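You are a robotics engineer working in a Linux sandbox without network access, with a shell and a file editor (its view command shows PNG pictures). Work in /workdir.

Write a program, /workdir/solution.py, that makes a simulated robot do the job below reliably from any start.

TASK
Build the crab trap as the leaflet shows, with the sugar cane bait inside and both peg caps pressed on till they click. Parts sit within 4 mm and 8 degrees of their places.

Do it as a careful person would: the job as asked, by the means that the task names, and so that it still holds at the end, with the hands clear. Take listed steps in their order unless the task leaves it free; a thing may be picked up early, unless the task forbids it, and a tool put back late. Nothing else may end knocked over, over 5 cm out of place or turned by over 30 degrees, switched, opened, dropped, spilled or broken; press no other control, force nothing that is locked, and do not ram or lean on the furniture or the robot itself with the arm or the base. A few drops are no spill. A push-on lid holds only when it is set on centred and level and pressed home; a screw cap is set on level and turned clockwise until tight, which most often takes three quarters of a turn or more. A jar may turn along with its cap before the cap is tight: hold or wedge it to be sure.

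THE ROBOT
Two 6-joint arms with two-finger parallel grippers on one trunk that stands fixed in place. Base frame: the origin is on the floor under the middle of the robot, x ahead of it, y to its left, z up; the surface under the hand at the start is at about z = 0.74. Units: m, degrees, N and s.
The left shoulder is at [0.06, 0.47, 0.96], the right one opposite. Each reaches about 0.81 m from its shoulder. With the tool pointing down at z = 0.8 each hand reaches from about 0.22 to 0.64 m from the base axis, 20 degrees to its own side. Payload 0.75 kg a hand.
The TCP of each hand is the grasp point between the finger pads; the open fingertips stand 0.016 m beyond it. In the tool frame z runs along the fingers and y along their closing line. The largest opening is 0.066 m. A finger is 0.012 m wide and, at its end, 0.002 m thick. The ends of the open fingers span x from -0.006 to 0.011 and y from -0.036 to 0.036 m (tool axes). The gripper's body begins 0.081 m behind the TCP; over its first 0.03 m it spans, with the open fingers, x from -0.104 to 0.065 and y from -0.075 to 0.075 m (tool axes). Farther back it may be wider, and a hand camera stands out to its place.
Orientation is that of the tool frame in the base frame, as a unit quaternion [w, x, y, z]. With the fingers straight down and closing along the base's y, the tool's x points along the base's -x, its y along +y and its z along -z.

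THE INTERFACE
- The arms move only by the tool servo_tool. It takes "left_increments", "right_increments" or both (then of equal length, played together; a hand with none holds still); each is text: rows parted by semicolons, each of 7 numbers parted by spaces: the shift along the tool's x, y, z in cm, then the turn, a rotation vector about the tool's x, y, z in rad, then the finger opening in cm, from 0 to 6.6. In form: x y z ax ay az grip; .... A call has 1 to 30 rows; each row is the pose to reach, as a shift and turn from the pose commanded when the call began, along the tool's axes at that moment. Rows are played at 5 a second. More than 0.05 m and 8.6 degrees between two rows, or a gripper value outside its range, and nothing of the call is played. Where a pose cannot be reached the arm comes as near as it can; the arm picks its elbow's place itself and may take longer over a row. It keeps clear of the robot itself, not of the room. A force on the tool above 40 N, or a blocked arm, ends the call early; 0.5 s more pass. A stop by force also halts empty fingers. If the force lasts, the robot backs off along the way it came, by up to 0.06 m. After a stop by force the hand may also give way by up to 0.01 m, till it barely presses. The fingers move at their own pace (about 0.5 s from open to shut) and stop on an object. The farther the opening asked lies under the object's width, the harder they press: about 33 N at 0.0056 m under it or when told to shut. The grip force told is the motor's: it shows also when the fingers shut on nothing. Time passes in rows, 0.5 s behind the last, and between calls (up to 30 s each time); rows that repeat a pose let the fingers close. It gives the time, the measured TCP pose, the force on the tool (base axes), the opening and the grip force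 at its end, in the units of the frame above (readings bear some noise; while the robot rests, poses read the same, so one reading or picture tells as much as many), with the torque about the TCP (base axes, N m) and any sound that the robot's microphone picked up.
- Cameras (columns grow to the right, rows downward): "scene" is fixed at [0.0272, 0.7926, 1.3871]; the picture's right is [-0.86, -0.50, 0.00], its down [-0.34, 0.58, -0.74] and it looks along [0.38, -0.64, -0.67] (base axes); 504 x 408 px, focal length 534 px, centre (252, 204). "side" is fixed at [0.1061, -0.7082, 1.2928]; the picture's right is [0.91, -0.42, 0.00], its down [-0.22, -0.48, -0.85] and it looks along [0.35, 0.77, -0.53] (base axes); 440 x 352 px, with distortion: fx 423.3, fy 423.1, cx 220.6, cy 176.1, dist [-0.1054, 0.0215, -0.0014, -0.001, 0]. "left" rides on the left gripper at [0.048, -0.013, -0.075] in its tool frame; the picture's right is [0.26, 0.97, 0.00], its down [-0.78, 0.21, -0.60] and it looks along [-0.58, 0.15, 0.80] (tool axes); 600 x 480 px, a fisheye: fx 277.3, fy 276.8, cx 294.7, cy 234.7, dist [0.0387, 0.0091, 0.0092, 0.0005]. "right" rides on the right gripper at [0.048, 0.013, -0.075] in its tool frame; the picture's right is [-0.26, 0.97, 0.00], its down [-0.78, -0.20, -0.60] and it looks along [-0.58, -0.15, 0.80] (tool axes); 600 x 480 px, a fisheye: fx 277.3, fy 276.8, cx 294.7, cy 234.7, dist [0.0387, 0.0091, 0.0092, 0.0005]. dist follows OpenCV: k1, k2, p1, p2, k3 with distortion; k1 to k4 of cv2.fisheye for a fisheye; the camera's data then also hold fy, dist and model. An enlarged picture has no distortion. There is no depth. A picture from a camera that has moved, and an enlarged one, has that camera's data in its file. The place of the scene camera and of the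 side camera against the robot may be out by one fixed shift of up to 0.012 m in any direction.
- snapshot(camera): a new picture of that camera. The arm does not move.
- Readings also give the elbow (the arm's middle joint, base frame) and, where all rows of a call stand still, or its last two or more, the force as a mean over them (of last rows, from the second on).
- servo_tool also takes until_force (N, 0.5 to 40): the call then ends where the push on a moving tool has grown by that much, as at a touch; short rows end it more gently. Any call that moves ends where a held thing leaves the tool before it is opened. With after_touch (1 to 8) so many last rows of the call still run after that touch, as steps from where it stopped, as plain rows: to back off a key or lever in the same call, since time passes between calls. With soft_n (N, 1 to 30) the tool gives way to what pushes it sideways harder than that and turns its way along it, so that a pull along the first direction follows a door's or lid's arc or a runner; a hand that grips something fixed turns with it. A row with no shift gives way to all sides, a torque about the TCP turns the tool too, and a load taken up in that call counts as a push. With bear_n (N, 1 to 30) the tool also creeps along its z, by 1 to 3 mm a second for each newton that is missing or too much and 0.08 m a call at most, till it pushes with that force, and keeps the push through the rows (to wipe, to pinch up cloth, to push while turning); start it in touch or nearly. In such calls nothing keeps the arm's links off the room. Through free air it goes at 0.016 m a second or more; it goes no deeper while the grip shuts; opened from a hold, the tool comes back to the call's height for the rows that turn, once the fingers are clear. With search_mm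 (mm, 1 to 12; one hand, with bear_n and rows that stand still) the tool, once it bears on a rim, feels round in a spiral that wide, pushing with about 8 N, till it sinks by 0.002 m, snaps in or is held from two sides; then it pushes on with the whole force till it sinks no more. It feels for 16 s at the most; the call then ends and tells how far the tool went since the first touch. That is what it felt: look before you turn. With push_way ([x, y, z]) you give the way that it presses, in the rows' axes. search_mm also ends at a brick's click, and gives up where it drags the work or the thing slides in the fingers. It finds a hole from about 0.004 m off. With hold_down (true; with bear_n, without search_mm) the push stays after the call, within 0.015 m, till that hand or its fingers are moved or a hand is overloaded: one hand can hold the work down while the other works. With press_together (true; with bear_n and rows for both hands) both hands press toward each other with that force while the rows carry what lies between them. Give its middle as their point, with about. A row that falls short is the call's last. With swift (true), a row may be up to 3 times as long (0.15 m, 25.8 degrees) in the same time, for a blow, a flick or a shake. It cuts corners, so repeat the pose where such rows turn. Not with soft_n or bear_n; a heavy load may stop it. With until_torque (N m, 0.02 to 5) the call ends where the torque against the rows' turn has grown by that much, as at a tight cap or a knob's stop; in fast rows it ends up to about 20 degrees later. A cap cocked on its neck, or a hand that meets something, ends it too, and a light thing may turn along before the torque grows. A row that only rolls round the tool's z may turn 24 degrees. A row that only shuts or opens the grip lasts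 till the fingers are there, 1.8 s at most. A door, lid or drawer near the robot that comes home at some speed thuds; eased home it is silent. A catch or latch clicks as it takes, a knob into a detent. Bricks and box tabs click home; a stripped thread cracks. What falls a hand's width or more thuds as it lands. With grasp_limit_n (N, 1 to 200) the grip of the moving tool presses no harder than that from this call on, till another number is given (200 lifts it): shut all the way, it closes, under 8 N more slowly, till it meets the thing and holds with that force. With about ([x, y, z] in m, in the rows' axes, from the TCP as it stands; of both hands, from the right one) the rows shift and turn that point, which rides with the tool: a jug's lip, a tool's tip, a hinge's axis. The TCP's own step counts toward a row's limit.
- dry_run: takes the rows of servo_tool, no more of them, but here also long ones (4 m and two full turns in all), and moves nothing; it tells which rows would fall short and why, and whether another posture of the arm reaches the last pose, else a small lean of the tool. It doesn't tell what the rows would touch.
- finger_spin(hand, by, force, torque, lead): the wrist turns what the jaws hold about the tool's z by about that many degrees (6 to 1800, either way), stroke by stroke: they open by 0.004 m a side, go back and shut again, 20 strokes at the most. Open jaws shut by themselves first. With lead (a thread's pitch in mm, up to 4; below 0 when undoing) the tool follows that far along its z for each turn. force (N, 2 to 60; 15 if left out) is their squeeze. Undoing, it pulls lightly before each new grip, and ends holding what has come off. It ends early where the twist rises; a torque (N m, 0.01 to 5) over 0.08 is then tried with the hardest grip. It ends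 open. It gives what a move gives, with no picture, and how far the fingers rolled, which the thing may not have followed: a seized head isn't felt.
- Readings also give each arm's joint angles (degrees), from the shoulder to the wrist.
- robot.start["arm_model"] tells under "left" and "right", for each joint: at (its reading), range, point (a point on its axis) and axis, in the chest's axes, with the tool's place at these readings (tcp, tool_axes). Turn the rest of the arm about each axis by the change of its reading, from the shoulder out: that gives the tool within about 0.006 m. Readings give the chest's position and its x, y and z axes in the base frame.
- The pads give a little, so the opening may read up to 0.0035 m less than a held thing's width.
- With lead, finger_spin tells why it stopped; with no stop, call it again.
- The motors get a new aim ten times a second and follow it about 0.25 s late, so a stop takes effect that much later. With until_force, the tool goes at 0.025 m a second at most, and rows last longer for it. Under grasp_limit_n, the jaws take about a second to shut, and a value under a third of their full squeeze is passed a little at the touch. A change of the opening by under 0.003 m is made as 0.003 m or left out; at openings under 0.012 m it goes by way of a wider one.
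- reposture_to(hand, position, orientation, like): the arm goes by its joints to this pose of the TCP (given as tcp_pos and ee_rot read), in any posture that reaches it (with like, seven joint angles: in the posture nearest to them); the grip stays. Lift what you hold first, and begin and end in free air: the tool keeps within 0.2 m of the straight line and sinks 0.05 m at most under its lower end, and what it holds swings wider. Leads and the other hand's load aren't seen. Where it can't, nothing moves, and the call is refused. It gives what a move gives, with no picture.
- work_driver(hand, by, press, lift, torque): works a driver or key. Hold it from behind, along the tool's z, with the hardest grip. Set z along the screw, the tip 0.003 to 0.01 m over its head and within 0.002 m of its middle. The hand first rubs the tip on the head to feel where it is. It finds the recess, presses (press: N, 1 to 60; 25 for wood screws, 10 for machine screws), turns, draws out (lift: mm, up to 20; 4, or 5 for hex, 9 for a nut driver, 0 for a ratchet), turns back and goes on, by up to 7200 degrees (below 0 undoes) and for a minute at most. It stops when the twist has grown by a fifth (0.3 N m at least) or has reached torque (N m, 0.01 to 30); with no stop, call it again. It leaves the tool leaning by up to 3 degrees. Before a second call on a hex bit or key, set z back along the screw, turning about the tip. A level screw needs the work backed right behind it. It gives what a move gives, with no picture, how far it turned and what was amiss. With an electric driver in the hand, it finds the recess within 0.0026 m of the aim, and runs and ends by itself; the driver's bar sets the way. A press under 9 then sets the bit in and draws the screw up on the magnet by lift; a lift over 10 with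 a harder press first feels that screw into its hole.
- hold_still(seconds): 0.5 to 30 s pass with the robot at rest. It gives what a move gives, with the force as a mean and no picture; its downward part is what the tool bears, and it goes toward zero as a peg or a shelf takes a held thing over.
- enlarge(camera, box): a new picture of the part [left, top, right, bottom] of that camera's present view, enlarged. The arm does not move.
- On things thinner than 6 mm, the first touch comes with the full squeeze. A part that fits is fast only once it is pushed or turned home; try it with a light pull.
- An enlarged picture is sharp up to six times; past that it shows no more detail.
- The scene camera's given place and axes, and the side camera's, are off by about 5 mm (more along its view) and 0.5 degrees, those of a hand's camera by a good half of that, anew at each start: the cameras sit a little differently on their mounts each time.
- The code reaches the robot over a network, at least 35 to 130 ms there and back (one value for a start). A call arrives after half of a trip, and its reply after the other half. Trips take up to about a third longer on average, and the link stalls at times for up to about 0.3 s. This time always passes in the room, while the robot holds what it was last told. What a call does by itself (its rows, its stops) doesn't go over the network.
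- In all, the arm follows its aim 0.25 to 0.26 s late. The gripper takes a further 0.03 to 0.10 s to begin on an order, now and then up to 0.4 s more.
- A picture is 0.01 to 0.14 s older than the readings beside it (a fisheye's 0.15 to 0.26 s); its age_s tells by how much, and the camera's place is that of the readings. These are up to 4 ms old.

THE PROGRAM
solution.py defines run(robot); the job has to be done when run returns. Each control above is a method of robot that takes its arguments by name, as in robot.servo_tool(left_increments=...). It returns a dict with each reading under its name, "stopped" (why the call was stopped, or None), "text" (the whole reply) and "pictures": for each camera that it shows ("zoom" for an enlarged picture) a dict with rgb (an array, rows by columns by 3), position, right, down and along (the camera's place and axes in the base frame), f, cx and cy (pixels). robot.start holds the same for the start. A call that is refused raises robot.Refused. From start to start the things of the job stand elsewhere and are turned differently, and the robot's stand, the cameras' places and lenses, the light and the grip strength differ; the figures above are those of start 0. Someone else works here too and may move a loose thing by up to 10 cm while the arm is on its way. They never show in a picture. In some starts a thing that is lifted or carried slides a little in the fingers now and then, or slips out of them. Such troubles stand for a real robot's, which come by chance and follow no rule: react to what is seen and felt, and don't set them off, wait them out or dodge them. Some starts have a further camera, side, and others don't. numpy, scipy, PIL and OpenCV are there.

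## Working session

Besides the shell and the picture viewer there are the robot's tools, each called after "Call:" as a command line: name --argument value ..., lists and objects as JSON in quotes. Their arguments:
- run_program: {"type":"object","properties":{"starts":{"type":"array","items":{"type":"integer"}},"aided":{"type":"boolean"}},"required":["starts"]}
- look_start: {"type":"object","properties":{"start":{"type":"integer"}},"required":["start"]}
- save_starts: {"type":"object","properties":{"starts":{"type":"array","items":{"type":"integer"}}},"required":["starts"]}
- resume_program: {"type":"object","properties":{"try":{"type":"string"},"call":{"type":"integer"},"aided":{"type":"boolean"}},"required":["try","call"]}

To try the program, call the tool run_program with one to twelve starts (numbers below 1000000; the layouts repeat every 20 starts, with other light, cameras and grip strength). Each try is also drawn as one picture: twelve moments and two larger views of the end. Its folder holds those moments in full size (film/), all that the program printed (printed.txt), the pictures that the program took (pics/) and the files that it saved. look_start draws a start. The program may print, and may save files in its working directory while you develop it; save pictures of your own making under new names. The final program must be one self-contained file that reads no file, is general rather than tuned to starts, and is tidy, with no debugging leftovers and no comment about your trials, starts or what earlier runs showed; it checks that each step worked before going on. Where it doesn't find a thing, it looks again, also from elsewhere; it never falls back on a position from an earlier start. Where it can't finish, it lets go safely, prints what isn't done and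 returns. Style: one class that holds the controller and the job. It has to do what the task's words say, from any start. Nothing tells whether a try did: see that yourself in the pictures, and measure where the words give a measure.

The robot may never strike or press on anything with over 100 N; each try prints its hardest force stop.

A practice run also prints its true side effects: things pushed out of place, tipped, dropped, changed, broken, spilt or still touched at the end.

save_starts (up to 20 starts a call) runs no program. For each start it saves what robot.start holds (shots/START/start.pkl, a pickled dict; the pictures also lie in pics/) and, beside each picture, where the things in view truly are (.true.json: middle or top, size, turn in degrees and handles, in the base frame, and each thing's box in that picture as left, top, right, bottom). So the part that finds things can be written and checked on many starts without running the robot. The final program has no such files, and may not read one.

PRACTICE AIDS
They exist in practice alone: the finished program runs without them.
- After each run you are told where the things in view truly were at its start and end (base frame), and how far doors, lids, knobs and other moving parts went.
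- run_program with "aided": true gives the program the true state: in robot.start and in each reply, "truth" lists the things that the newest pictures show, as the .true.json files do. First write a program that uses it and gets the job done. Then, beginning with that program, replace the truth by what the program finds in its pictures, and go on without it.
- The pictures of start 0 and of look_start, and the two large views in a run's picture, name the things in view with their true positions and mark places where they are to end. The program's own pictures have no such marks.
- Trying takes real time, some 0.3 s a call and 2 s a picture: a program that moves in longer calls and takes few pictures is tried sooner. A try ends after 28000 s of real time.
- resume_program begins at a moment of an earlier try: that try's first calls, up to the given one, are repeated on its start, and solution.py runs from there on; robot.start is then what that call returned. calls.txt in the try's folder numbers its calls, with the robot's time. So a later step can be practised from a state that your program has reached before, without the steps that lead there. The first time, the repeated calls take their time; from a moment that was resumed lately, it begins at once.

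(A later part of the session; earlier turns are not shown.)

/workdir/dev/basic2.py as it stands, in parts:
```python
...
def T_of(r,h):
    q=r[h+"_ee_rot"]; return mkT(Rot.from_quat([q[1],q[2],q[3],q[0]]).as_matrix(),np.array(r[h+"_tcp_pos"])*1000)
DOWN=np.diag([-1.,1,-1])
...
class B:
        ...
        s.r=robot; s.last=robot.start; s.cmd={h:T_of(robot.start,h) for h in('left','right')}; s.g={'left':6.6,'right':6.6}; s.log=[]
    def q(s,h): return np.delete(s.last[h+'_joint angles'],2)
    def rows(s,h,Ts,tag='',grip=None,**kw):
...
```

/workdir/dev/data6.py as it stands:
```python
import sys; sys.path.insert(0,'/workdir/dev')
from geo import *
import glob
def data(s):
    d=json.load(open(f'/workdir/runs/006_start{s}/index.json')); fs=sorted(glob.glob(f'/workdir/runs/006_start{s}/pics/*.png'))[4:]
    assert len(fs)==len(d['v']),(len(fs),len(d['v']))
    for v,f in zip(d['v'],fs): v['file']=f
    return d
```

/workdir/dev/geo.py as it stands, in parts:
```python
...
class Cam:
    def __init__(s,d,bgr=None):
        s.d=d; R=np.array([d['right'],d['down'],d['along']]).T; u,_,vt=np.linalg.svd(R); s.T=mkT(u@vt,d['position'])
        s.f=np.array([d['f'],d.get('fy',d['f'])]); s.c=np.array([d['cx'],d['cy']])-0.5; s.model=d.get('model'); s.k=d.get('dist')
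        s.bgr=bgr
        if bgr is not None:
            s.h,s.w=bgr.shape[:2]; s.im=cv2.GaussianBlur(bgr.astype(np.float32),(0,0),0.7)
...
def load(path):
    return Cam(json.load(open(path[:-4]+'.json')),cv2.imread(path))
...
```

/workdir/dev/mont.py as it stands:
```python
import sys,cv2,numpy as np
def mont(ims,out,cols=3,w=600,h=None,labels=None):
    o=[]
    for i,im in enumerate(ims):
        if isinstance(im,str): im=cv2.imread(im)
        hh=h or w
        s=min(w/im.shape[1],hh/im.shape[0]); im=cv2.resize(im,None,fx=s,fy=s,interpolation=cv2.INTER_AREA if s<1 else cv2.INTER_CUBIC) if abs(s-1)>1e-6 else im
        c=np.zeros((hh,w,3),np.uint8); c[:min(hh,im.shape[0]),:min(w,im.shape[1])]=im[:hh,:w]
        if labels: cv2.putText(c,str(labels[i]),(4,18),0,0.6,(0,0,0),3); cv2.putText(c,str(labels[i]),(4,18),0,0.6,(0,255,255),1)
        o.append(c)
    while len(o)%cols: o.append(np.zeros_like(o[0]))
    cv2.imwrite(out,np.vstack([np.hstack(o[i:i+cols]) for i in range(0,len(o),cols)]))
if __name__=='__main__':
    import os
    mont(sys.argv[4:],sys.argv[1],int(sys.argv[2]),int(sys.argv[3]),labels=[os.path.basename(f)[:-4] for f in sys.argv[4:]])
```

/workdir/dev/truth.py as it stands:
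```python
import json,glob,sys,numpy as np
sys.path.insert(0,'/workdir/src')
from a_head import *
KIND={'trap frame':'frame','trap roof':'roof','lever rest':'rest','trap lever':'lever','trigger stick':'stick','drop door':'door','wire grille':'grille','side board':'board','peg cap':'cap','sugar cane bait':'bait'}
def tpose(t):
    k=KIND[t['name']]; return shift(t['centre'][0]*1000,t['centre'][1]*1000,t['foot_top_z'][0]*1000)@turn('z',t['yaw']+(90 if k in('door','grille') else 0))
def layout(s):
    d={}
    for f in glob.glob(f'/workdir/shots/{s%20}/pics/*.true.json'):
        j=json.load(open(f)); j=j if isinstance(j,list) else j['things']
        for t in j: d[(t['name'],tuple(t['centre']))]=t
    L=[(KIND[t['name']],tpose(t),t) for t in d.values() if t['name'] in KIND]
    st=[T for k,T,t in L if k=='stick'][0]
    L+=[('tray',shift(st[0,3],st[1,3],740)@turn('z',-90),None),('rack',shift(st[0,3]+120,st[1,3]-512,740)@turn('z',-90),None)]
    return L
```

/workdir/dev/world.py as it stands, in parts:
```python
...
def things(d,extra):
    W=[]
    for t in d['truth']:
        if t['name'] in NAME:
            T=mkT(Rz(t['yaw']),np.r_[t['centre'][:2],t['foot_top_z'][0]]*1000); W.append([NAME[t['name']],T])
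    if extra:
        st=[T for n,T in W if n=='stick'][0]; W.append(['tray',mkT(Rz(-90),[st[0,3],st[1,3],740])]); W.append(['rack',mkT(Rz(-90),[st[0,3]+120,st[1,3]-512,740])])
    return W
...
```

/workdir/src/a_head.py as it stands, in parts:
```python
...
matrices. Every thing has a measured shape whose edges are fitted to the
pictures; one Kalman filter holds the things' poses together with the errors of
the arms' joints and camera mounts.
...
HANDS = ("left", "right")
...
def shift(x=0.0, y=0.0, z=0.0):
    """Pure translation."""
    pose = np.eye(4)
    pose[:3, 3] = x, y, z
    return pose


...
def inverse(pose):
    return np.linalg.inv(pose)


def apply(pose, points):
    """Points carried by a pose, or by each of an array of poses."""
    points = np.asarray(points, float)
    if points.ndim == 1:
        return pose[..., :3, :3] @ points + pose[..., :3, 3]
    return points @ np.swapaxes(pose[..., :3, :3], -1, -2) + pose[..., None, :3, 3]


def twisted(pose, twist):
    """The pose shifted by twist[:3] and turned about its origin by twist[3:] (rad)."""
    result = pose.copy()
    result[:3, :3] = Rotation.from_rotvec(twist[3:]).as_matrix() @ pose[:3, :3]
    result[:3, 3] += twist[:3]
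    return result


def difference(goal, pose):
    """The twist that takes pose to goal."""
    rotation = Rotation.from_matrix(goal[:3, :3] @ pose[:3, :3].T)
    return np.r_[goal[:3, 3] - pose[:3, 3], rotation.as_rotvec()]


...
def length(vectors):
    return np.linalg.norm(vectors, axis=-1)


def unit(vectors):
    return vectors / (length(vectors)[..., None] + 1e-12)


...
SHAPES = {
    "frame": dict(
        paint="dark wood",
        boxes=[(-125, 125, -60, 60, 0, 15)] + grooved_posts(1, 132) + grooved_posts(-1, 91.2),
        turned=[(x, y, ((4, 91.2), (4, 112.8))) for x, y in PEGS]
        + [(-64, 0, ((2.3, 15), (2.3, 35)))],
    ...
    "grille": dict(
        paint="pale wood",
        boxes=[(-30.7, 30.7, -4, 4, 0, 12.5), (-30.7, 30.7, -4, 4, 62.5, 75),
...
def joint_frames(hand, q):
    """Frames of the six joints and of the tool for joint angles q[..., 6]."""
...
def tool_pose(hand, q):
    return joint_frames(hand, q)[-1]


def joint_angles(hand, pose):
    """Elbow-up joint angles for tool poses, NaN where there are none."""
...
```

```bash
cd /workdir; cat > src/b_geom.py <<'E'
# The fingers as the hand camera sees them (y counts from the pad): straight edges, by which
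# the camera's mount is calibrated, and convex pieces that cover them.
FINGER_EDGES = np.array([
    (7.96, 0, 16.12, -0.75, -0.09, 15.99), (-1.02, -0.13, 16.09, -10.51, 2.55, -10.26),
    (-10.52, 2.55, -10.25, -24.44, 6.42, -49.26), (2.66, 1.72, -1.22, -16.55, 6.97, -54.53),
    (2.34, 1.63, -0.57, 10.39, 5.97, -41.93), (8.7, -0.28, 17.17, 18.01, 5.34, -32.85),
    (8.47, 1.71, 17.06, 18.6, 22.9, -32.65), (-17.45, 6.97, -55.74, 10.96, 7.47, -55.62)])
FINGER_PIECES = (
    [(8.5, 0, 16.5), (-1.2, 0, 16.5), (8.5, 2, 16.5), (-1, 2, 16), (18.5, 5.5, -35),
     (19, 24, -33), (-27, 6.5, -55), (-20, 24, -55)],
    [(x, y, z) for x, z in ((18, -35), (24, -41), (26.5, -45), (27.3, -49), (26, -54), (20, -59),
                            (-26, -58)) for y in (6.5, 26)],
    [(x, y, z) for x in (-20, 20) for y in (7.5, 26.5) for z in (-55, -76)])

# Colours as (lowest hue, highest hue, lowest saturation, highest saturation, lowest value).
PAINTS = {
    "dark wood": (2, 30, 0.45, 1.1, 0.05), "wood": (10, 34, 0.42, 1.1, 0.1),
    "pale wood": (28, 55, 0.25, 0.9, 0.15), "red": (-12, 16, 0.5, 1.1, 0.15),
    "cane": (52, 90, 0.4, 1.1, 0.15), "green": (95, 165, 0.35, 1.1, 0.08),
    "blue": (185, 235, 0.4, 1.1, 0.08), "white": (-180, 360, -1, 0.25, 0.55),
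}


def box_edges(box, step):
    """Points along a box's twelve edges, and the axis that each runs along."""
    points, axes = [], []
    for axis in range(3):
        spans = [box[2 * i:2 * i + 2] for i in range(3)]
        low, high = spans[axis]
        count = max(1, round((high - low) / step))
        spans[axis] = low + (high - low) * (np.arange(count) + 0.5) / count
        points += itertools.product(*spans)
        axes += [axis] * (4 * count)
    return np.array(points, float), np.array(axes)


def circle(x, y, radius, z, count):
    """Points on a level circle, and its directions there."""
    angle = np.arange(count) * 2 * np.pi / count
    cos, sin = np.cos(angle), np.sin(angle)
    return np.c_[x + radius * cos, y + radius * sin, np.full(count, z)], np.c_[-sin, cos, 0 * cos]


def build_shape(paint, boxes=(), turned=(), rings=()):
    """Samples a shape's sharp edges, its turned faces and points just inside it."""
    boxes = np.array(boxes, float).reshape(-1, 6)
    edges, inner, faces, cylinders = [], [], [], []
    for box in boxes:
        points, axes = box_edges(box, 2.0)
        along, u, v = (np.eye(3)[(axes + i) % 3] for i in range(3))
        around = np.stack([points + 0.2 * (a * u + b * v) + 0.013 * along
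                           for a, b in ((1, 1), (1, -1), (-1, -1), (-1, 1))])[:, :, None]
        solid = ((around > boxes[:, 0::2]) & (around < boxes[:, 1::2])).all(-1).any(-1)
        edges.append(np.c_[points, along][solid.sum(0) % 2 == 1])
        inner.append(box_edges(box + np.tile([2, -2], 3), 8.0)[0])
    for x, y, profile in turned:
        for (r0, z0), (r1, z1) in zip(profile, profile[1:]):
            cylinders.append((x, y, min(r0, r1), z0, z1))
            slope = np.array([r1 - r0, z1 - z0])
            count = max(1, round(length(slope) / 2))
            for r, z in (r0, z0) + np.outer((np.arange(count) + 0.5) / count, slope):
                faces.append((x, y, r, z, *unit(slope)))
                inner.append(circle(x, y, max(r - 2, 0), z, 5)[0])
    edges += [np.hstack(circle(*ring, round(np.pi * ring[2]))) for ring in rings]
    edges = np.vstack(edges)
    edges = edges[np.unique(np.round(edges[:, :3] + 0.21 * edges[:, 3:]), axis=0, return_index=True)[1]]
    order = np.random.default_rng(0).permutation
    bounds = np.array(list(boxes) + [(x - r, x + r, y - r, y + r, z0, z1)
                                     for x, y, r, z0, z1 in cylinders])
    low, high = bounds[:, 0::2].min(0), bounds[:, 1::2].max(0)
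    return SimpleNamespace(
        paint=paint, boxes=boxes, cylinders=cylinders, faces=np.array(faces).reshape(-1, 6),
        edges=order(edges), inner=order(np.vstack(inner))[:70], bounds=bounds,
        middle=(low + high) / 2, size=high - low)


def contour(shape, eye):
    """Points and directions along which the turned faces pass out of sight of the eye."""
    x, y, radius, z, run, rise = shape.faces.T
    dx, dy = eye[0] - x, eye[1] - y
    cosine = (radius + run / rise * (eye[2] - z)) / (np.hypot(dx, dy) + 1e-9)
    found = []
    for side in (1, -1):
        angle = np.arctan2(dy, dx) + side * np.arccos(np.clip(cosine, -1, 1))
        cos, sin = np.cos(angle), np.sin(angle)
        found.append(np.c_[x + radius * cos, y + radius * sin, z,
                           run * cos, run * sin, rise][abs(cosine) < 1])
    return np.vstack(found)


def hidden(shape, points, eye):
    """Which of the points the shape hides from the eye; all in the shape's axes."""
    skin = 0.15
    ray = eye - points
    ray[abs(ray) < 1e-9] = 1e-9
    first = (shape.boxes[:, 0::2] + skin - points[:, None]) / ray[:, None]
    second = (shape.boxes[:, 1::2] - skin - points[:, None]) / ray[:, None]
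    enter, leave = np.minimum(first, second).max(2), np.maximum(first, second).min(2)
    result = ((leave > np.maximum(enter, 0)) & (enter < 1)).any(1)
    square = (ray[:, :2] ** 2).sum(1)
    for x, y, radius, z0, z1 in shape.cylinders:
        offset = points[:, :2] - (x, y)
        middle = -(offset * ray[:, :2]).sum(1) / square
        half = np.sqrt(np.maximum(
            middle ** 2 - ((offset ** 2).sum(1) - (radius - skin) ** 2) / square, 0))
        ends = (np.array([[z0 + skin], [z1 - skin]]) - points[:, 2]) / ray[:, 2]
        enter = np.maximum(middle - half, ends.min(0))
        result |= (np.minimum(middle + half, ends.max(0)) > np.maximum(enter, 0)) & (enter < 1)
    return result


def project(view, points):
    """Pixels of points given in the fisheye camera's axes."""
    radius = np.hypot(points[..., 0], points[..., 1]) + 1e-9
    angle = np.arctan2(radius, points[..., 2])
    bent = angle * np.polyval(view.lens, angle * angle)
    return points[..., :2] * (bent / radius)[..., None] * view.focal + view.centre


def pixel_values(image, pixels):
    """Nearest pixels of an image whose border holds the value for what lies outside."""
    columns = np.clip(pixels[..., 0] + 0.5, 0, image.shape[1] - 1).astype(int)
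    rows = np.clip(pixels[..., 1] + 0.5, 0, image.shape[0] - 1).astype(int)
    return image[rows, columns]


def edge_offsets(view, pixels, normals, width):
    """How far along their normals the picture's edges lie from the pixels, with weights."""
    reach = np.ceil(2.5 * width) + 1.5
    steps = np.arange(-reach, reach + 0.1, 0.5)
    across = pixels[:, None] + steps[:, None] * normals[:, None]
    along = normals[:, None, ::-1] * (1, -1)
    profile = np.mean([cv2.remap(view.image, (across + k * along).astype(np.float32), None,
                                 cv2.INTER_LINEAR, borderMode=cv2.BORDER_REPLICATE)
                       for k in range(-2, 3)], axis=0)
    slope = length(profile[:, 4:] - profile[:, :-4])
    before, here, after = slope[:, :-2], slope[:, 1:-1], slope[:, 2:]
    peak = (here >= before) & (here > after)
    place = steps[3:-3] + peak * 0.25 * (before - after) / np.minimum(before - 2 * here + after, -1e-6)
    faint = 7 + 0.1 * profile[:, 3:-3].mean(2)
    support = peak * here ** 2 / (here ** 2 + faint ** 2) * np.exp(-0.5 * (place / width) ** 2)
    total = support.sum(1)
    return (support * place).sum(1) / (total + 1e-9), total / (total + 0.2)


def edge_map(view, blur):
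    """Edge strength above its surroundings, blurred, for each of eight directions."""
    if not view.edges:
        gx, gy = (cv2.Sobel(view.image, cv2.CV_32F, *order) / 4 for order in ((1, 0), (0, 1)))
        xx, xy, yy = (gx * gx).sum(2), (gx * gy).sum(2), (gy * gy).sum(2)
        faint = 10 + 0.12 * view.image.mean(2)
        layers = []
        for angle in np.arange(8) * np.pi / 8:
            cos, sin = float(np.cos(angle)), float(np.sin(angle))
            square = np.maximum(cos * cos * xx + 2 * cos * sin * xy + sin * sin * yy, 0)
            layers.append((square / (xx + yy + 1e-3)) ** 4 * square / (square + faint ** 2))
        view.edges[0] = np.dstack(layers) * view.clear[..., None]
    if blur not in view.edges:
        near = cv2.GaussianBlur(view.edges[0], (0, 0), blur)
        view.edges[blur] = (near - cv2.blur(near, (round(8 * blur) + 9,) * 2)) * view.clear[..., None]
    return view.edges[blur]


def paint_map(view, paint):
    """How well each pixel has this colour, from 0 to 1."""
    if paint not in view.paints:
        low, high, pale, rich, dark = PAINTS[paint]
        hue, saturation, value = cv2.split(cv2.cvtColor(view.image / 255, cv2.COLOR_RGB2HSV))
        hue = np.where(hue > 300, hue - 360, hue)
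        margin = np.minimum.reduce([(hue - low) / 6, (high - hue) / 6, (saturation - pale) / 0.12,
                                    (rich - saturation) / 0.12, (value / dark - 1) * 2])
        view.paints[paint] = np.where(view.clear, np.clip(margin + 0.5, 0, 1), 0.3)
    return view.paints[paint]


E
cat > src/c_vision.py <<'E'
class Trouble(Exception):
    """Something did not go as it should."""


class CrabTrapBuilder:
    """Sees the parts, moves the arms and builds the trap."""

    # Uncertainties, as three shifts and three turns.
    JOINT_DOUBT = (0.6, 0.8, 0.8, 1.8, 1.8, 3.0)
    SAG_DOUBT = (0.7, 0.7, 0.7, 0.15, 0.15, 0.15)
    MOUNT_DOUBT = (3.0, 3.0, 3.5, 0.3, 0.3, 0.3)
    SHAPE_DOUBT = (0.12, 0.12, 0.12, 0.06, 0.06, 0.06)

    def __init__(self, robot):
        self.robot = robot
        self.random = np.random.default_rng(0)
        self.shapes = {kind: build_shape(**shape) for kind, shape in SHAPES.items()}
        self.covariance = np.zeros((0, 0))
        self.nodes, self.things = [], []
        self.arms = [self.new_arm(hand) for hand in HANDS]
        self.read(robot.start)

    # ---- What is known: a tree of poses with one covariance ----

    def new_node(self, parent, pose, **fields):
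        first = len(self.covariance)
        self.covariance = np.pad(self.covariance, (0, 6))
        node = SimpleNamespace(slot=slice(first, first + 6), parent=parent, pose=pose, **fields)
        self.nodes.append(node)
        return node

    def new_arm(self, hand):
        start = self.robot.start
        read, picture = self.read_pose(start, hand), start["pictures"][hand]
        camera = shift(*picture["position"] * 1000)
        camera[:3, :3] = Rotation.from_matrix(
            np.c_[picture["right"], picture["down"], picture["along"]]).as_matrix()
        arm = self.new_node(None, read, hand=hand, offsets=np.zeros(6), command=read,
                            q=joint_angles(hand, read), opening=66.0, held=None, slide=np.zeros(6))
        arm.tool = self.new_node(arm, shift())
        arm.camera = self.new_node(arm.tool, inverse(read) @ camera)
        self.covariance[arm.slot, arm.slot] = np.diag(np.radians(self.JOINT_DOUBT) ** 2)
        self.doubt(arm.tool, self.SAG_DOUBT)
        self.doubt(arm.camera, self.MOUNT_DOUBT)
        return arm

    def new_thing(self, kind, pose):
        thing = self.new_node(None, pose, kind=kind, shape=self.shapes[kind], fitted=False)
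        self.things.append(thing)
        return thing

    @staticmethod
    def read_pose(reply, hand):
        pose = shift(*np.array(reply[hand + "_tcp_pos"]) * 1000)
        pose[:3, :3] = Rotation.from_quat(np.roll(reply[hand + "_ee_rot"], -1)).as_matrix()
        return pose

    def read(self, reply):
        """Takes in a reply's readings. An arm's sag is forgotten as its posture changes."""
        self.reply = reply
        for arm in self.arms:
            q = joint_angles(arm.hand, self.read_pose(reply, arm.hand))
            if np.isnan(q).any():
                side = -1 if arm.hand == "left" else 1
                q = np.delete(reply[arm.hand + "_joint angles"], 2) * (side, 1, 1, side, 1, side)
            keep = np.exp(-length(q - arm.q) / 60)
            self.doubt(arm.tool, np.sqrt(1 - keep ** 2) * np.array(self.SAG_DOUBT), keep)
            arm.tool.pose = twisted(shift(), keep * difference(arm.tool.pose, shift()))
            arm.q, arm.pose = q, tool_pose(arm.hand, q + arm.offsets)
            arm.width = reply[arm.hand + "_width"] * 1000

    def where(self, node):
        return shift() if node is None else self.where(node.parent) @ node.pose

    @staticmethod
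    def spread(sigma, lever=(0, 0, 0)):
        """Covariance of a twist whose turns are about a point at -lever from its origin."""
        root = np.diag(np.r_[sigma[:3], np.radians(sigma[3:])])
        root[:3, 3:] = np.cross(root[3:, 3:], lever).T
        return root @ root.T

    def doubt(self, node, sigma, keep=1.0, pivot=None):
        """Makes a pose less certain, in its parent's axes; keep scales what was known."""
        self.covariance[node.slot] *= keep
        self.covariance[:, node.slot] *= keep
        lever = np.zeros(3) if pivot is None else node.pose[:3, 3] - pivot
        self.covariance[node.slot, node.slot] += self.spread(sigma, lever)

    def attach(self, thing, parent, pose, sigma, pivot=None):
        thing.parent, thing.pose = parent, pose
        self.doubt(thing, sigma, 0.0, pivot)

    def sensitivity(self, node, point):
        """How a point that rides on a node shifts and turns with each unknown."""
        result = np.zeros((6, len(self.covariance)))
        while node is not None:
            if hasattr(node, "offsets"):
                frames = np.array(joint_frames(node.hand, node.q + node.offsets))
                axes = frames[range(6), :3, (2, 1, 1, 2, 1, 2)]
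                result[:, node.slot] = np.c_[np.cross(axes, point - frames[:6, :3, 3]), axes].T
            else:
                axes = self.where(node.parent)[:3, :3].T
                result[:, node.slot] = np.block([
                    [axes, 0 * axes], [np.cross(axes, point - self.where(node)[:3, 3]), axes]]).T
            node = node.parent
        return result

    def learn(self, link, fit):
        """Kalman update by a fit; link tells how the fitted pose depends on the unknowns."""
        gain = self.covariance @ link.T
        change = gain @ fit.pull
        self.covariance -= gain @ fit.weight @ gain.T
        self.covariance = (self.covariance + self.covariance.T) / 2
        for node in self.nodes:
            if hasattr(node, "offsets"):
                node.offsets += np.degrees(change[node.slot])
                node.pose = tool_pose(node.hand, node.q + node.offsets)
            else:
                node.pose = twisted(node.pose, change[node.slot])

    # ---- Seeing ----

    def view(self, arm, picture=None):
        """A picture of the hand's camera, evenly exposed, with the fingers masked."""
        picture = picture or self.robot.snapshot(camera=arm.hand)["pictures"][arm.hand]
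        view = SimpleNamespace(
            arm=arm, edges={}, paints={}, lens=np.r_[picture["dist"][::-1], 1],
            focal=np.array([picture["f"], picture["fy"]]),
            centre=np.array([picture["cx"], picture["cy"]]) - 0.5)
        image = cv2.GaussianBlur(picture["rgb"].astype(np.float32), (0, 0), 0.7)
        view.clear = self.clear_pixels(view, image.shape[:2])
        view.image = image * float(np.clip(95 / np.median(image[view.clear]), 0.8, 2.0))
        return view

    def clear_pixels(self, view, size):
        """The pixels that show the room, not the fingers or the lens's dark rim."""
        rows, columns = np.indices(size)
        mask = (np.hypot(columns - view.centre[0], rows - view.centre[1]) > 315) | (rows > 440)
        mask = np.pad(mask[1:-1, 1:-1], 1, constant_values=True).astype(np.uint8)
        for piece, side in itertools.product(FINGER_PIECES, (1, -1)):
            corners = apply(inverse(view.arm.camera.pose),
                            np.add(piece, (0, view.arm.width / 2, 0)) * (1, side, 1))
            ahead = corners[corners[:, 2] >= 1]
            cuts = [ahead + (point - ahead) * (ahead[:, 2:] - 1) / (ahead[:, 2:] - point[2])
                    for point in corners[corners[:, 2] < 1]]
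            corners = np.vstack([ahead] + cuts)
            order = cv2.convexHull(np.float32(corners[:, :2] / corners[:, 2:]), returnPoints=False)
            hull = unit(corners[order.ravel()])
            rim = np.linspace(hull, np.roll(hull, -1, 0), 8, axis=1).reshape(-1, 3)
            cv2.fillPoly(mask, [np.round(project(view, rim)).astype(np.int32)], 1)
        return cv2.dilate(mask, np.ones((7, 7), np.uint8)) == 0

    def in_sight(self, view, thing, points):
        """Indices of the points that neither the fingers nor another thing hide."""
        camera = self.where(view.arm.camera)
        pixels = project(view, apply(inverse(camera), points))
        seen = np.flatnonzero(pixel_values(view.clear, pixels))
        for other in self.things:
            if other is not thing and len(seen):
                back = inverse(self.where(other))
                local, eye = apply(back, points[seen]), apply(back, camera[:3, 3])
                aside = length(np.cross(unit(local - eye), other.shape.middle - eye))
                if aside.min() < length(other.shape.size) / 2:
                    seen = seen[~hidden(other.shape, local, eye)]
        return seen

    def outline(self, view, thing, pose):
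        """The thing's visible edge points, about three pixels apart, with their directions."""
        if thing.kind == "fingers":
            return apply(pose, thing.edges[:, :3]), thing.edges[:, 3:] @ pose[:3, :3].T
        eye = apply(inverse(pose), self.where(view.arm.camera)[:3, 3])
        edges = np.vstack([thing.shape.edges, contour(thing.shape, eye)])
        sight = edges[:, :3] - eye
        spacing = 2 * view.focal[0] * length(np.cross(unit(sight), edges[:, 3:])) / length(sight)
        edges = edges[np.arange(len(edges)) * 0.618034 % 1 < spacing / 3]
        edges = edges[~hidden(thing.shape, edges[:, :3], eye)]
        points = apply(pose, edges[:, :3])
        seen = self.in_sight(view, thing, points)
        return points[seen], edges[seen, 3:] @ pose[:3, :3].T

    def linearise(self, view, points, directions, origin):
        """Pixels and normals of edge points, and how a twist moves them along the normals."""
        back = inverse(self.where(view.arm.camera))
        local = apply(back, points)
        pixels = project(view, local)
        slopes = np.stack([project(view, local + 0.01 * axis) - pixels
                           for axis in back[:3, :3].T], axis=1) / 0.01
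        normals = unit(np.einsum("nij,ni->nj", slopes, directions))[:, ::-1] * (-1, 1)
        push = np.einsum("nij,nj->ni", slopes, normals)
        return pixels, normals, np.c_[push, np.cross(points - origin, push)]

    def search(self, view, thing, pose, prior):
        """The pose within the prior whose edges and colour best match the picture."""
        points, directions = self.outline(view, thing, pose)
        if len(points) < 10:
            return pose
        some = self.random.permutation(len(points))[:110]
        points, origin = points[some], pose[:3, 3]
        _, normals, slopes = self.linearise(view, points, directions[some], origin)
        values, vectors = np.linalg.eigh(prior)
        root = vectors * np.sqrt(np.maximum(values, 0))
        motion = (slopes @ root).T @ (slopes @ root) / len(points)
        reach = np.sqrt(np.trace(motion))
        if reach < 1.3:
            return pose
        bins = np.round(np.arctan2(normals[:, 1], normals[:, 0]) / np.pi * 8).astype(int) % 8
        if thing.kind != "fingers":
            inner = apply(pose, thing.shape.inner)
            points = np.vstack([points, inner[self.in_sight(view, thing, inner)][:40]])
        back = inverse(self.where(view.arm.camera))
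        blurs = [blur for blur in (5.0, 2.5) if reach > 1.6 * blur] + [1.2, 1.2]
        samples = 1.3 * self.random.standard_normal((int(min(2000, 200 * reach)), 6))
        for blur in blurs:
            twists = samples @ root.T
            turns = back[:3, :3] @ Rotation.from_rotvec(twists[:, 3:]).as_matrix()
            local = ((points - origin) @ np.swapaxes(turns, 1, 2)
                     + apply(back, origin + twists[:, :3])[:, None])
            pixels = project(view, local.astype(np.float32))
            strength = pixel_values(edge_map(view, blur), pixels[:, :len(bins)])
            score = strength[:, range(len(bins)), bins].mean(1) * np.sqrt(blur)
            if len(points) > len(bins):
                paint = paint_map(view, thing.shape.paint)
                score += 0.25 * pixel_values(paint, pixels[:, len(bins):]).mean(1)
            best = samples[np.argsort(0.002 * (samples ** 2).sum(1) - score)[:25]]
            jitter = np.linalg.cholesky(inverse(2 * np.eye(6) + 3 * motion / blur ** 2))
            samples = np.vstack([best, np.repeat(best, 20, 0)
                                 + self.random.standard_normal((500, 6)) @ jitter.T])
        return twisted(pose, root @ best[0])

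    def fit(self, view, thing, start, prior):
        """Fits the thing's edges to the picture; None where too little of it is in sight."""
        prior = prior + self.spread(self.SHAPE_DOUBT)
        pose = self.search(view, thing, start, prior)
        for width in (2.0, 1.4, 1.0, 0.8, 0.8):
            points, directions = self.outline(view, thing, pose)
            if len(points) < 10:
                return None
            pixels, normals, slopes = self.linearise(view, points, directions, pose[:3, 3])
            offsets, support = edge_offsets(view, pixels, normals, width)
            weighted = slopes.T * support * 0.5 / width ** 2
            information = weighted @ slopes
            blend = inverse(np.eye(6) + information @ prior)
            pull = blend @ weighted @ (offsets + slopes @ difference(pose, start))
            pose = twisted(start, prior @ pull)
        colour = 1.0
        if thing.kind != "fingers":
            inner = apply(pose, thing.shape.inner)
            inner = apply(inverse(self.where(view.arm.camera)), inner[self.in_sight(view, thing, inner)])
            if len(inner):
                colour = pixel_values(paint_map(view, thing.shape.paint), project(view, inner)).mean()
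        return SimpleNamespace(pose=pose, pull=pull, weight=blend @ information, count=len(points),
                               edges=support.mean(), colour=colour, surprise=pull @ prior @ pull)

    def link(self, view, thing):
        """How the thing's pose against the camera depends on the unknowns."""
        origin = self.where(thing)[:3, 3]
        return self.sensitivity(thing, origin) - self.sensitivity(view.arm.camera, origin)

    def track(self, view, thing):
        """Refines a thing's pose by a picture: True, False where it isn't there, None if unseen."""
        link = self.link(view, thing)
        fit = self.fit(view, thing, self.where(thing), link @ self.covariance @ link.T)
        self.note("fit", view, thing, fit)
        if fit is None:
            return None
        found = self.convincing(fit)
        if found:
            self.learn(link, fit)
        return found

    @staticmethod
    def convincing(fit):
        return fit.edges > 0.42 and fit.colour > 0.3 and fit.surprise < 40

    def calibrate_mount(self, view):
        """Finds where the camera sits on the hand by the edges of the fingers."""
        arm = view.arm
        first, last = FINGER_EDGES[:, :3], FINGER_EDGES[:, 3:]
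        points = np.linspace(first, last, 16)[1:-1].reshape(-1, 3) + (0, arm.width / 2, 0)
        edges = np.c_[points, np.tile(unit(last - first), (14, 1))]
        fingers = SimpleNamespace(kind="fingers", edges=np.vstack([edges, edges * (1, -1, 1, 1, -1, 1)]))
        bare = SimpleNamespace(**{**vars(view), "edges": {}, "clear": np.ones_like(view.clear)})
        tool = self.where(arm.tool)
        link = self.sensitivity(arm.tool, tool[:3, 3]) - self.sensitivity(arm.camera, tool[:3, 3])
        fit = self.fit(bare, fingers, tool, link @ self.covariance @ link.T)
        self.note("fit", view, fingers, fit)
        if self.convincing(fit):
            self.learn(link, fit)
        view.clear = self.clear_pixels(view, view.clear.shape)

    def note(self, *what):
        pass

E
cat > dev/load.py <<'E'
import sys,types,glob
sys.path.insert(0,'/workdir/dev')
import numpy as np, cv2, pickle, json, time
np.set_printoptions(suppress=True,linewidth=180,precision=2)
src=''.join(open(f).read() for f in sorted(glob.glob('/workdir/src/[a-y]_*.py')))
open('/tmp/core.py','w').write(src); sys.path.insert(0,'/tmp')
from core import *
import core
from truth import layout,tpose,KIND
from mont import mont
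def pic(f):
    d=json.load(open(f[:-4]+'.json')); d={k:np.array(v) if isinstance(v,list) else v for k,v in d.items()}; d['rgb']=cv2.imread(f)[...,::-1].copy(); return d
def start(s): return pickle.load(open(f'/workdir/shots/{s}/start.pkl','rb'))
def draw(b,view,z=1):
    im=cv2.resize(np.clip(view.image*1.2,0,255).astype(np.uint8)[...,::-1],None,fx=z,fy=z,interpolation=cv2.INTER_CUBIC)
    for t in b.things:
        P,D=b.outline(view,t,b.where(t))
        for u in project(view,apply(inverse(b.where(view.arm.camera)),P)): cv2.circle(im,tuple((((u+.5)*z-.5)*16).astype(int)),int(9*z**.5),(255,255,0),-1,cv2.LINE_AA,4)
    return im
E
cat > dev/t_track.py <<'E'
from load import *
from data6 import data
class B(CrabTrapBuilder):
    def note(s,tag,view,t,f):
        if f: s.out.append('%s %d %.2f/%.2f/%.0f%s'%(t.kind,f.count,f.edges,f.colour,f.surprise,'' if s.convincing(f) else '!!'))
s=int(sys.argv[1]); st=start(s); b=B(types.SimpleNamespace(start=st)); b.out=[]
for k,T,t in layout(s): b.doubt(b.new_thing(k,T),(3,3,.05,.02,.02,2))
order=lambda t:-length(t.shape.size)
for a in b.arms:
    v=b.view(a,st['pictures'][a.hand]); b.calibrate_mount(v)
    for t in sorted(b.things,key=order): b.track(v,t)
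    print(a.hand,a.offsets,' '.join(b.out)); b.out=[]
ims=[]
for n,d in enumerate([d for d in data(s)['v'] if d['kind']!='zoom'][::3]):
    h=d['h']; r=dict(b.reply); r[h+'_tcp_pos']=d['p']; r[h+'_ee_rot']=d['rot']; r[h+'_width']=d['w']; b.read(r); a=b.arms[h=='right']; t0=time.time()
    v=b.view(a,pic(d['file']))
    for t in sorted(b.things,key=order): b.track(v,t)
    print(h,d['kind'],'%.1fs'%(time.time()-t0),a.offsets,difference(a.tool.pose,shift())*[1,1,1,57,57,57],'\n    ',' '.join(b.out)); b.out=[]; ims.append(draw(b,v))
for t,(k,T,_) in zip(b.things,layout(s)): print(k,difference(t.pose,T)*[1,1,1,57,57,57])
mont(ims[1::3][:6],'pics/m.png',3,600,480)
E
python3 dev/t_track.py 0
```

```text
left [ 0.51 -0.27  0.07 -1.13  0.26 -0.65] fingers 224 0.78/1.00/1 frame 556 0.73/0.85/1 rack 337 0.75/0.63/2 tray 285 0.77/0.93/0 roof 193 0.72/0.83/0 board 75 0.73/1.00/0 board 83 0.75/1.00/0 lever 153 0.66/0.99/0 door 27 0.71/0.80/0 stick 50 0.64/0.81/0 grille 17 0.71/0.47/0 rest 68 0.70/0.91/0 bait 37 0.76/0.34/0 cap 12 0.82/0.99/0 cap 10 0.76/0.96/0
right [ 0.67  0.53 -1.03 -1.75  1.89 -4.01] fingers 224 0.79/1.00/7 frame 289 0.68/0.72/6 rack 501 0.74/0.63/19 tray 76 0.72/0.80/2 roof 91 0.67/0.32/1 board 121 0.76/1.00/4 board 113 0.77/1.00/1 lever 32 0.71/0.92/0 door 102 0.77/0.96/1 grille 111 0.74/0.86/1 bait 30 0.77/0.57/1
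left fish 0.2s [ 0.5  -0.1  -0.2  -1.17  0.45 -0.56] [-0.49 -0.22  0.15 -0.06 -0.01  0.02] 
     tray 244 0.79/0.95/3 roof 341 0.76/0.36/13 lever 184 0.75/1.00/3 rest 77 0.67/0.97/1 cap 13 0.67/1.00/1
left rep 0.2s [ 0.49 -0.16 -0.06 -1.14  0.4  -0.6 ] [0.2  0.25 0.2  0.01 0.   0.06] 
     frame 465 0.72/0.96/3 tray 376 0.79/0.85/5 roof 421 0.71/0.41/5 lever 246 0.74/0.99/1 stick 58 0.53/0.83/2 bait 46 0.71/0.69/1 cap 10 0.82/0.99/0
left fish 0.2s [ 0.5  -0.17 -0.06 -1.13  0.41 -0.58] [-0.11 -0.02 -0.23  0.05 -0.02  0.08] 
     frame 132 0.72/1.00/0 tray 360 0.78/0.96/2 roof 378 0.68/0.42/1 lever 200 0.65/1.00/2 stick 54 0.57/0.82/1 rest 41 0.70/0.86/0 bait 16 0.74/0.39/3 cap 12 0.82/1.00/0 cap 10 0.78/1.00/0
left rep 0.2s [ 0.51 -0.14 -0.11 -1.17  0.45 -0.58] [-0.08 -0.15 -0.47  0.05  0.1  -0.01] 
     frame 217 0.75/0.95/1 tray 408 0.77/0.88/1 roof 397 0.70/0.42/1 lever 221 0.72/0.99/0 stick 62 0.53/0.88/0 rest 90 0.72/0.87/1 cap 12 0.82/0.99/0 cap 14 0.69/1.00/0
left fish 0.2s [ 0.52 -0.14 -0.12 -1.19  0.45 -0.54] [ 0.2  -0.28 -0.34 -0.01  0.08  0.03] 
     frame 174 0.69/1.00/1 tray 299 0.74/0.95/0 roof 347 0.68/0.44/1 lever 190 0.72/0.98/0 stick 68 0.65/0.78/1 bait 44 0.62/0.27/0!! cap 14 0.82/1.00/0
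left fish 0.2s [ 0.47 -0.1  -0.13 -1.16  0.43 -0.62] [ 0.03  0.06  0.09 -0.    0.07 -0.07] 
     frame 536 0.73/0.93/2 rack 369 0.68/0.75/3 tray 83 0.72/0.81/2 roof 329 0.73/0.46/2 board 47 0.73/1.00/0 board 72 0.72/1.00/0 lever 73 0.75/0.97/0 door 20 0.74/0.47/0 grille 124 0.73/0.84/1 bait 39 0.73/0.48/0 cap 13 0.82/1.00/0
left fish 0.1s [ 0.46 -0.13 -0.09 -1.2   0.4  -0.63] [ 0.11 -0.06  0.12  0.09 -0.1   0.04] 
     frame 550 0.71/0.97/2 rack 90 0.76/0.80/1 tray 21 0.79/1.00/1 roof 404 0.70/0.37/4 board 20 0.59/1.00/0 cap 16 0.80/1.00/0
left fish 0.2s [ 0.46 -0.13 -0.08 -1.19  0.39 -0.64] [ 0.12  0.01  0.03  0.   -0.05  0.04] 
     frame 453 0.73/0.99/0 rack 160 0.68/0.56/0 tray 260 0.78/0.88/0 roof 422 0.65/0.41/2 board 57 0.67/1.00/0 lever 178 0.67/1.00/2 door 74 0.71/0.89/0 stick 47 0.41/0.98/0!! grille 91 0.66/0.89/0 bait 36 0.67/0.66/2 cap 12 0.82/1.00/0
left rep 0.2s [ 0.46 -0.15 -0.05 -1.19  0.36 -0.63] [-0.02 -0.61  0.08  0.01  0.01  0.02] 
     frame 302 0.77/1.00/2 tray 287 0.73/0.91/2 roof 360 0.78/0.49/1 lever 174 0.72/0.95/1 stick 66 0.71/0.31/1 rest 67 0.66/0.91/0 bait 28 0.68/0.27/0!! cap 18 0.81/1.00/0 cap 11 0.65/0.98/0
left fish 0.2s [ 0.45 -0.17 -0.04 -1.18  0.36 -0.62] [ 0.23 -0.07 -0.36 -0.01 -0.07  0.11] 
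     frame 345 0.71/0.87/3 rack 108 0.71/0.73/1 tray 365 0.70/0.90/4 roof 308 0.67/0.53/1 board 19 0.71/1.00/0 lever 162 0.68/0.98/0 stick 69 0.63/0.87/0 rest 84 0.74/0.97/0 bait 49 0.64/0.52/0 cap 12 0.82/1.00/0 cap 12 0.76/0.97/0
left rep 0.2s [ 0.45 -0.16 -0.04 -1.2   0.36 -0.63] [ 0.15 -0.63 -0.21  0.1  -0.08  0.13] 
     frame 811 0.73/0.96/4 rack 108 0.73/0.95/2 tray 269 0.67/0.95/1 roof 364 0.69/0.43/3 board 27 0.65/1.00/0 lever 108 0.77/0.96/1 stick 62 0.71/0.85/0 grille 114 0.69/0.97/0 bait 49 0.63/0.58/0 cap 12 0.82/1.00/0
left fish 0.2s [ 0.44 -0.17 -0.05 -1.19  0.38 -0.65] [ 0.22  0.1  -0.83  0.04 -0.03 -0.02] 
     frame 255 0.69/0.89/0 rack 120 0.55/1.00/4 tray 257 0.73/0.83/4 roof 319 0.69/0.45/1 lever 80 0.68/0.99/0 stick 15 0.67/0.75/0 rest 73 0.74/0.84/0 bait 47 0.69/0.58/0 cap 11 0.72/0.98/0
left finger 0.2s [ 0.44 -0.16 -0.07 -1.18  0.38 -0.66] [-0.11  0.72 -0.46 -0.05 -0.06  0.02] 
     frame 290 0.71/0.92/1 rack 218 0.73/0.81/1 tray 316 0.73/0.96/0 roof 331 0.67/0.38/0 board 28 0.72/1.00/0 board 33 0.69/1.00/0 lever 175 0.65/1.00/1 stick 34 0.55/0.98/0 grille 71 0.63/0.74/0 rest 71 0.72/0.96/0 bait 33 0.75/0.53/0 cap 10 0.74/1.00/0
left finger 0.2s [ 0.43 -0.15 -0.07 -1.18  0.38 -0.67] [-0.19  0.99 -0.46 -0.02 -0.06 -0.03] 
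     frame 574 0.74/0.99/11 rack 217 0.71/0.86/1 tray 316 0.73/0.94/0 roof 142 0.61/0.81/0 board 28 0.66/1.00/0 board 33 0.66/1.00/0 lever 175 0.68/1.00/1 stick 34 0.58/0.98/0 grille 70 0.66/0.90/0 rest 71 0.69/0.93/0 bait 33 0.73/0.53/0 cap 10 0.82/1.00/0 cap 10 0.75/0.99/0
right fish 0.2s [ 0.36  0.56 -1.05 -1.78  1.98 -4.52] [-0.05  1.05  0.49 -0.06 -0.02  0.01] 
     frame 186 0.66/0.77/4 rack 629 0.73/0.27/6!! board 179 0.79/1.00/8 board 140 0.53/1.00/1 door 85 0.76/0.81/7
right fish 0.2s [ 0.27  0.51 -0.94 -1.72  1.84 -4.61] [ 0.01  1.04  0.76 -0.02  0.02  0.04] 
     frame 130 0.68/0.91/0 rack 548 0.67/0.30/10 board 186 0.79/1.00/2 board 116 0.58/1.00/1 door 81 0.77/0.85/2
right fish 0.1s [ 0.39  0.41 -0.8  -1.78  1.8  -4.4 ] [-0.67  0.19 -0.39 -0.11  0.02  0.15] 
     rack 215 0.73/0.70/9 board 101 0.59/1.00/4 board 65 0.77/1.00/2 door 19 0.79/0.93/4
right rep 0.2s [ 0.35  0.5  -0.89 -1.69  1.87 -4.45] [-0.06  1.41  0.43  0.13 -0.07  0.06] 
     frame 63 0.53/1.00/0 rack 622 0.77/0.51/31 board 187 0.82/0.99/10 board 148 0.61/1.00/3 door 19 0.77/0.51/1
right fish 0.3s [ 0.32  0.51 -0.91 -1.67  1.92 -4.49] [ 0.05  0.38 -0.03 -0.12  0.05 -0.09] 
     frame 567 0.71/0.77/2 rack 619 0.75/0.77/9 tray 161 0.75/0.77/0 roof 56 0.67/1.00/0 board 150 0.66/1.00/9 board 123 0.70/0.99/2 lever 82 0.67/0.97/0 door 38 0.71/1.00/1 stick 32 0.63/0.73/0 grille 177 0.78/0.87/4 bait 35 0.80/0.62/0
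right rep 0.2s [ 0.31  0.54 -0.88 -1.67  1.88 -4.51] [ 0.33 -0.26  0.9   0.02 -0.   -0.18] 
     frame 192 0.61/1.00/2 rack 541 0.72/0.47/7 board 99 0.82/1.00/1 board 138 0.67/1.00/1 door 134 0.69/0.91/4 grille 140 0.73/0.79/0
right fish 0.2s [ 0.32  0.5  -0.83 -1.68  1.86 -4.46] [0.31 0.61 0.74 0.03 0.05 0.03] 
     frame 14 0.62/1.00/4 rack 706 0.68/0.39/16 board 172 0.79/1.00/6 board 185 0.69/1.00/9 door 153 0.78/0.91/2 grille 164 0.75/0.74/6
right fish 0.1s [ 0.35  0.49 -0.82 -1.69  1.85 -4.39] [-0.37 -0.05  0.28  0.11 -0.12  0.14] 
     rack 438 0.65/0.33/4 board 142 0.81/1.00/0 board 79 0.63/0.99/0 door 115 0.72/0.84/3
right fish 0.2s [ 0.32  0.51 -0.83 -1.68  1.83 -4.44] [-0.3   0.06  0.78  0.08 -0.01 -0.04] 
     frame 385 0.70/1.00/2 rack 466 0.70/0.35/2 board 75 0.47/1.00/1 board 132 0.68/0.95/2 door 175 0.78/0.97/1 grille 172 0.76/0.78/1
right fish 0.2s [ 0.31  0.5  -0.82 -1.67  1.83 -4.45] [ 0.04 -0.13  0.6  -0.02  0.02 -0.01] 
     frame 422 0.75/0.97/2 rack 472 0.75/0.42/2 roof 12 0.82/1.00/0 board 91 0.65/1.00/3 board 182 0.72/0.97/2 door 154 0.78/0.99/0 grille 170 0.74/0.82/0
right rep 0.2s [ 0.32  0.47 -0.77 -1.69  1.83 -4.41] [-0.    0.56  0.7   0.05  0.14  0.02] 
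     frame 36 0.60/1.00/1 rack 585 0.75/0.59/4 board 188 0.62/1.00/4 board 72 0.71/1.00/1 door 164 0.79/0.99/0 grille 21 0.74/1.00/0
right fish 0.2s [ 0.32  0.45 -0.74 -1.68  1.82 -4.39] [-0.7  -0.96  0.15 -0.08  0.05 -0.02] 
     frame 682 0.71/0.97/3 rack 725 0.70/0.28/1!! board 115 0.77/1.00/3 board 181 0.75/1.00/13 door 113 0.75/0.84/4 grille 172 0.72/0.82/2
right finger 0.1s [ 0.33  0.43 -0.72 -1.67  1.82 -4.37] [-0.64 -0.91  0.19  0.03 -0.02 -0.  ] 
     frame 261 0.71/0.99/1 rack 117 0.61/0.17/1!! roof 62 0.78/0.69/0 board 27 0.80/1.00/1 board 36 0.60/1.00/1 door 39 0.75/0.97/1
right finger 0.1s [ 0.33  0.44 -0.72 -1.67  1.82 -4.37] [-0.74 -0.85  0.52  0.04 -0.04  0.  ] 
     frame 37 0.72/0.35/0 rack 280 0.65/0.15/4!! board 65 0.80/1.00/1 board 74 0.62/1.00/1 door 87 0.75/0.97/3
frame [-1.48 -1.95  0.04 -0.01 -0.02 -0.01]
bait [-1.92 -1.25  0.01  0.    0.   -0.  ]
board [-2.14 -1.9  -0.04  0.    0.   -0.2 ]
board [-1.53 -2.26 -0.03 -0.   -0.   -0.03]
grille [-0.98 -2.37 -0.   -0.    0.    0.01]
roof [-0.62 -0.36  0.01  0.01 -0.02 -0.12]
door [-0.82 -2.73 -0.01 -0.    0.    0.08]
rest [-1.2   0.4   0.    0.    0.    0.31]
lever [-1.03 -0.33  0.   -0.   -0.   -0.03]
stick [-1.19 -0.44  0.02 -0.    0.   -0.01]
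cap [-0.77 -1.57  0.    0.   -0.   -0.  ]
cap [-0.9   0.36 -0.    0.   -0.    0.  ]
tray [-1.31 -0.53 -0.05  0.01 -0.01 -0.16]
rack [-1.47 -2.05  0.04 -0.01  0.03 -0.15]
```

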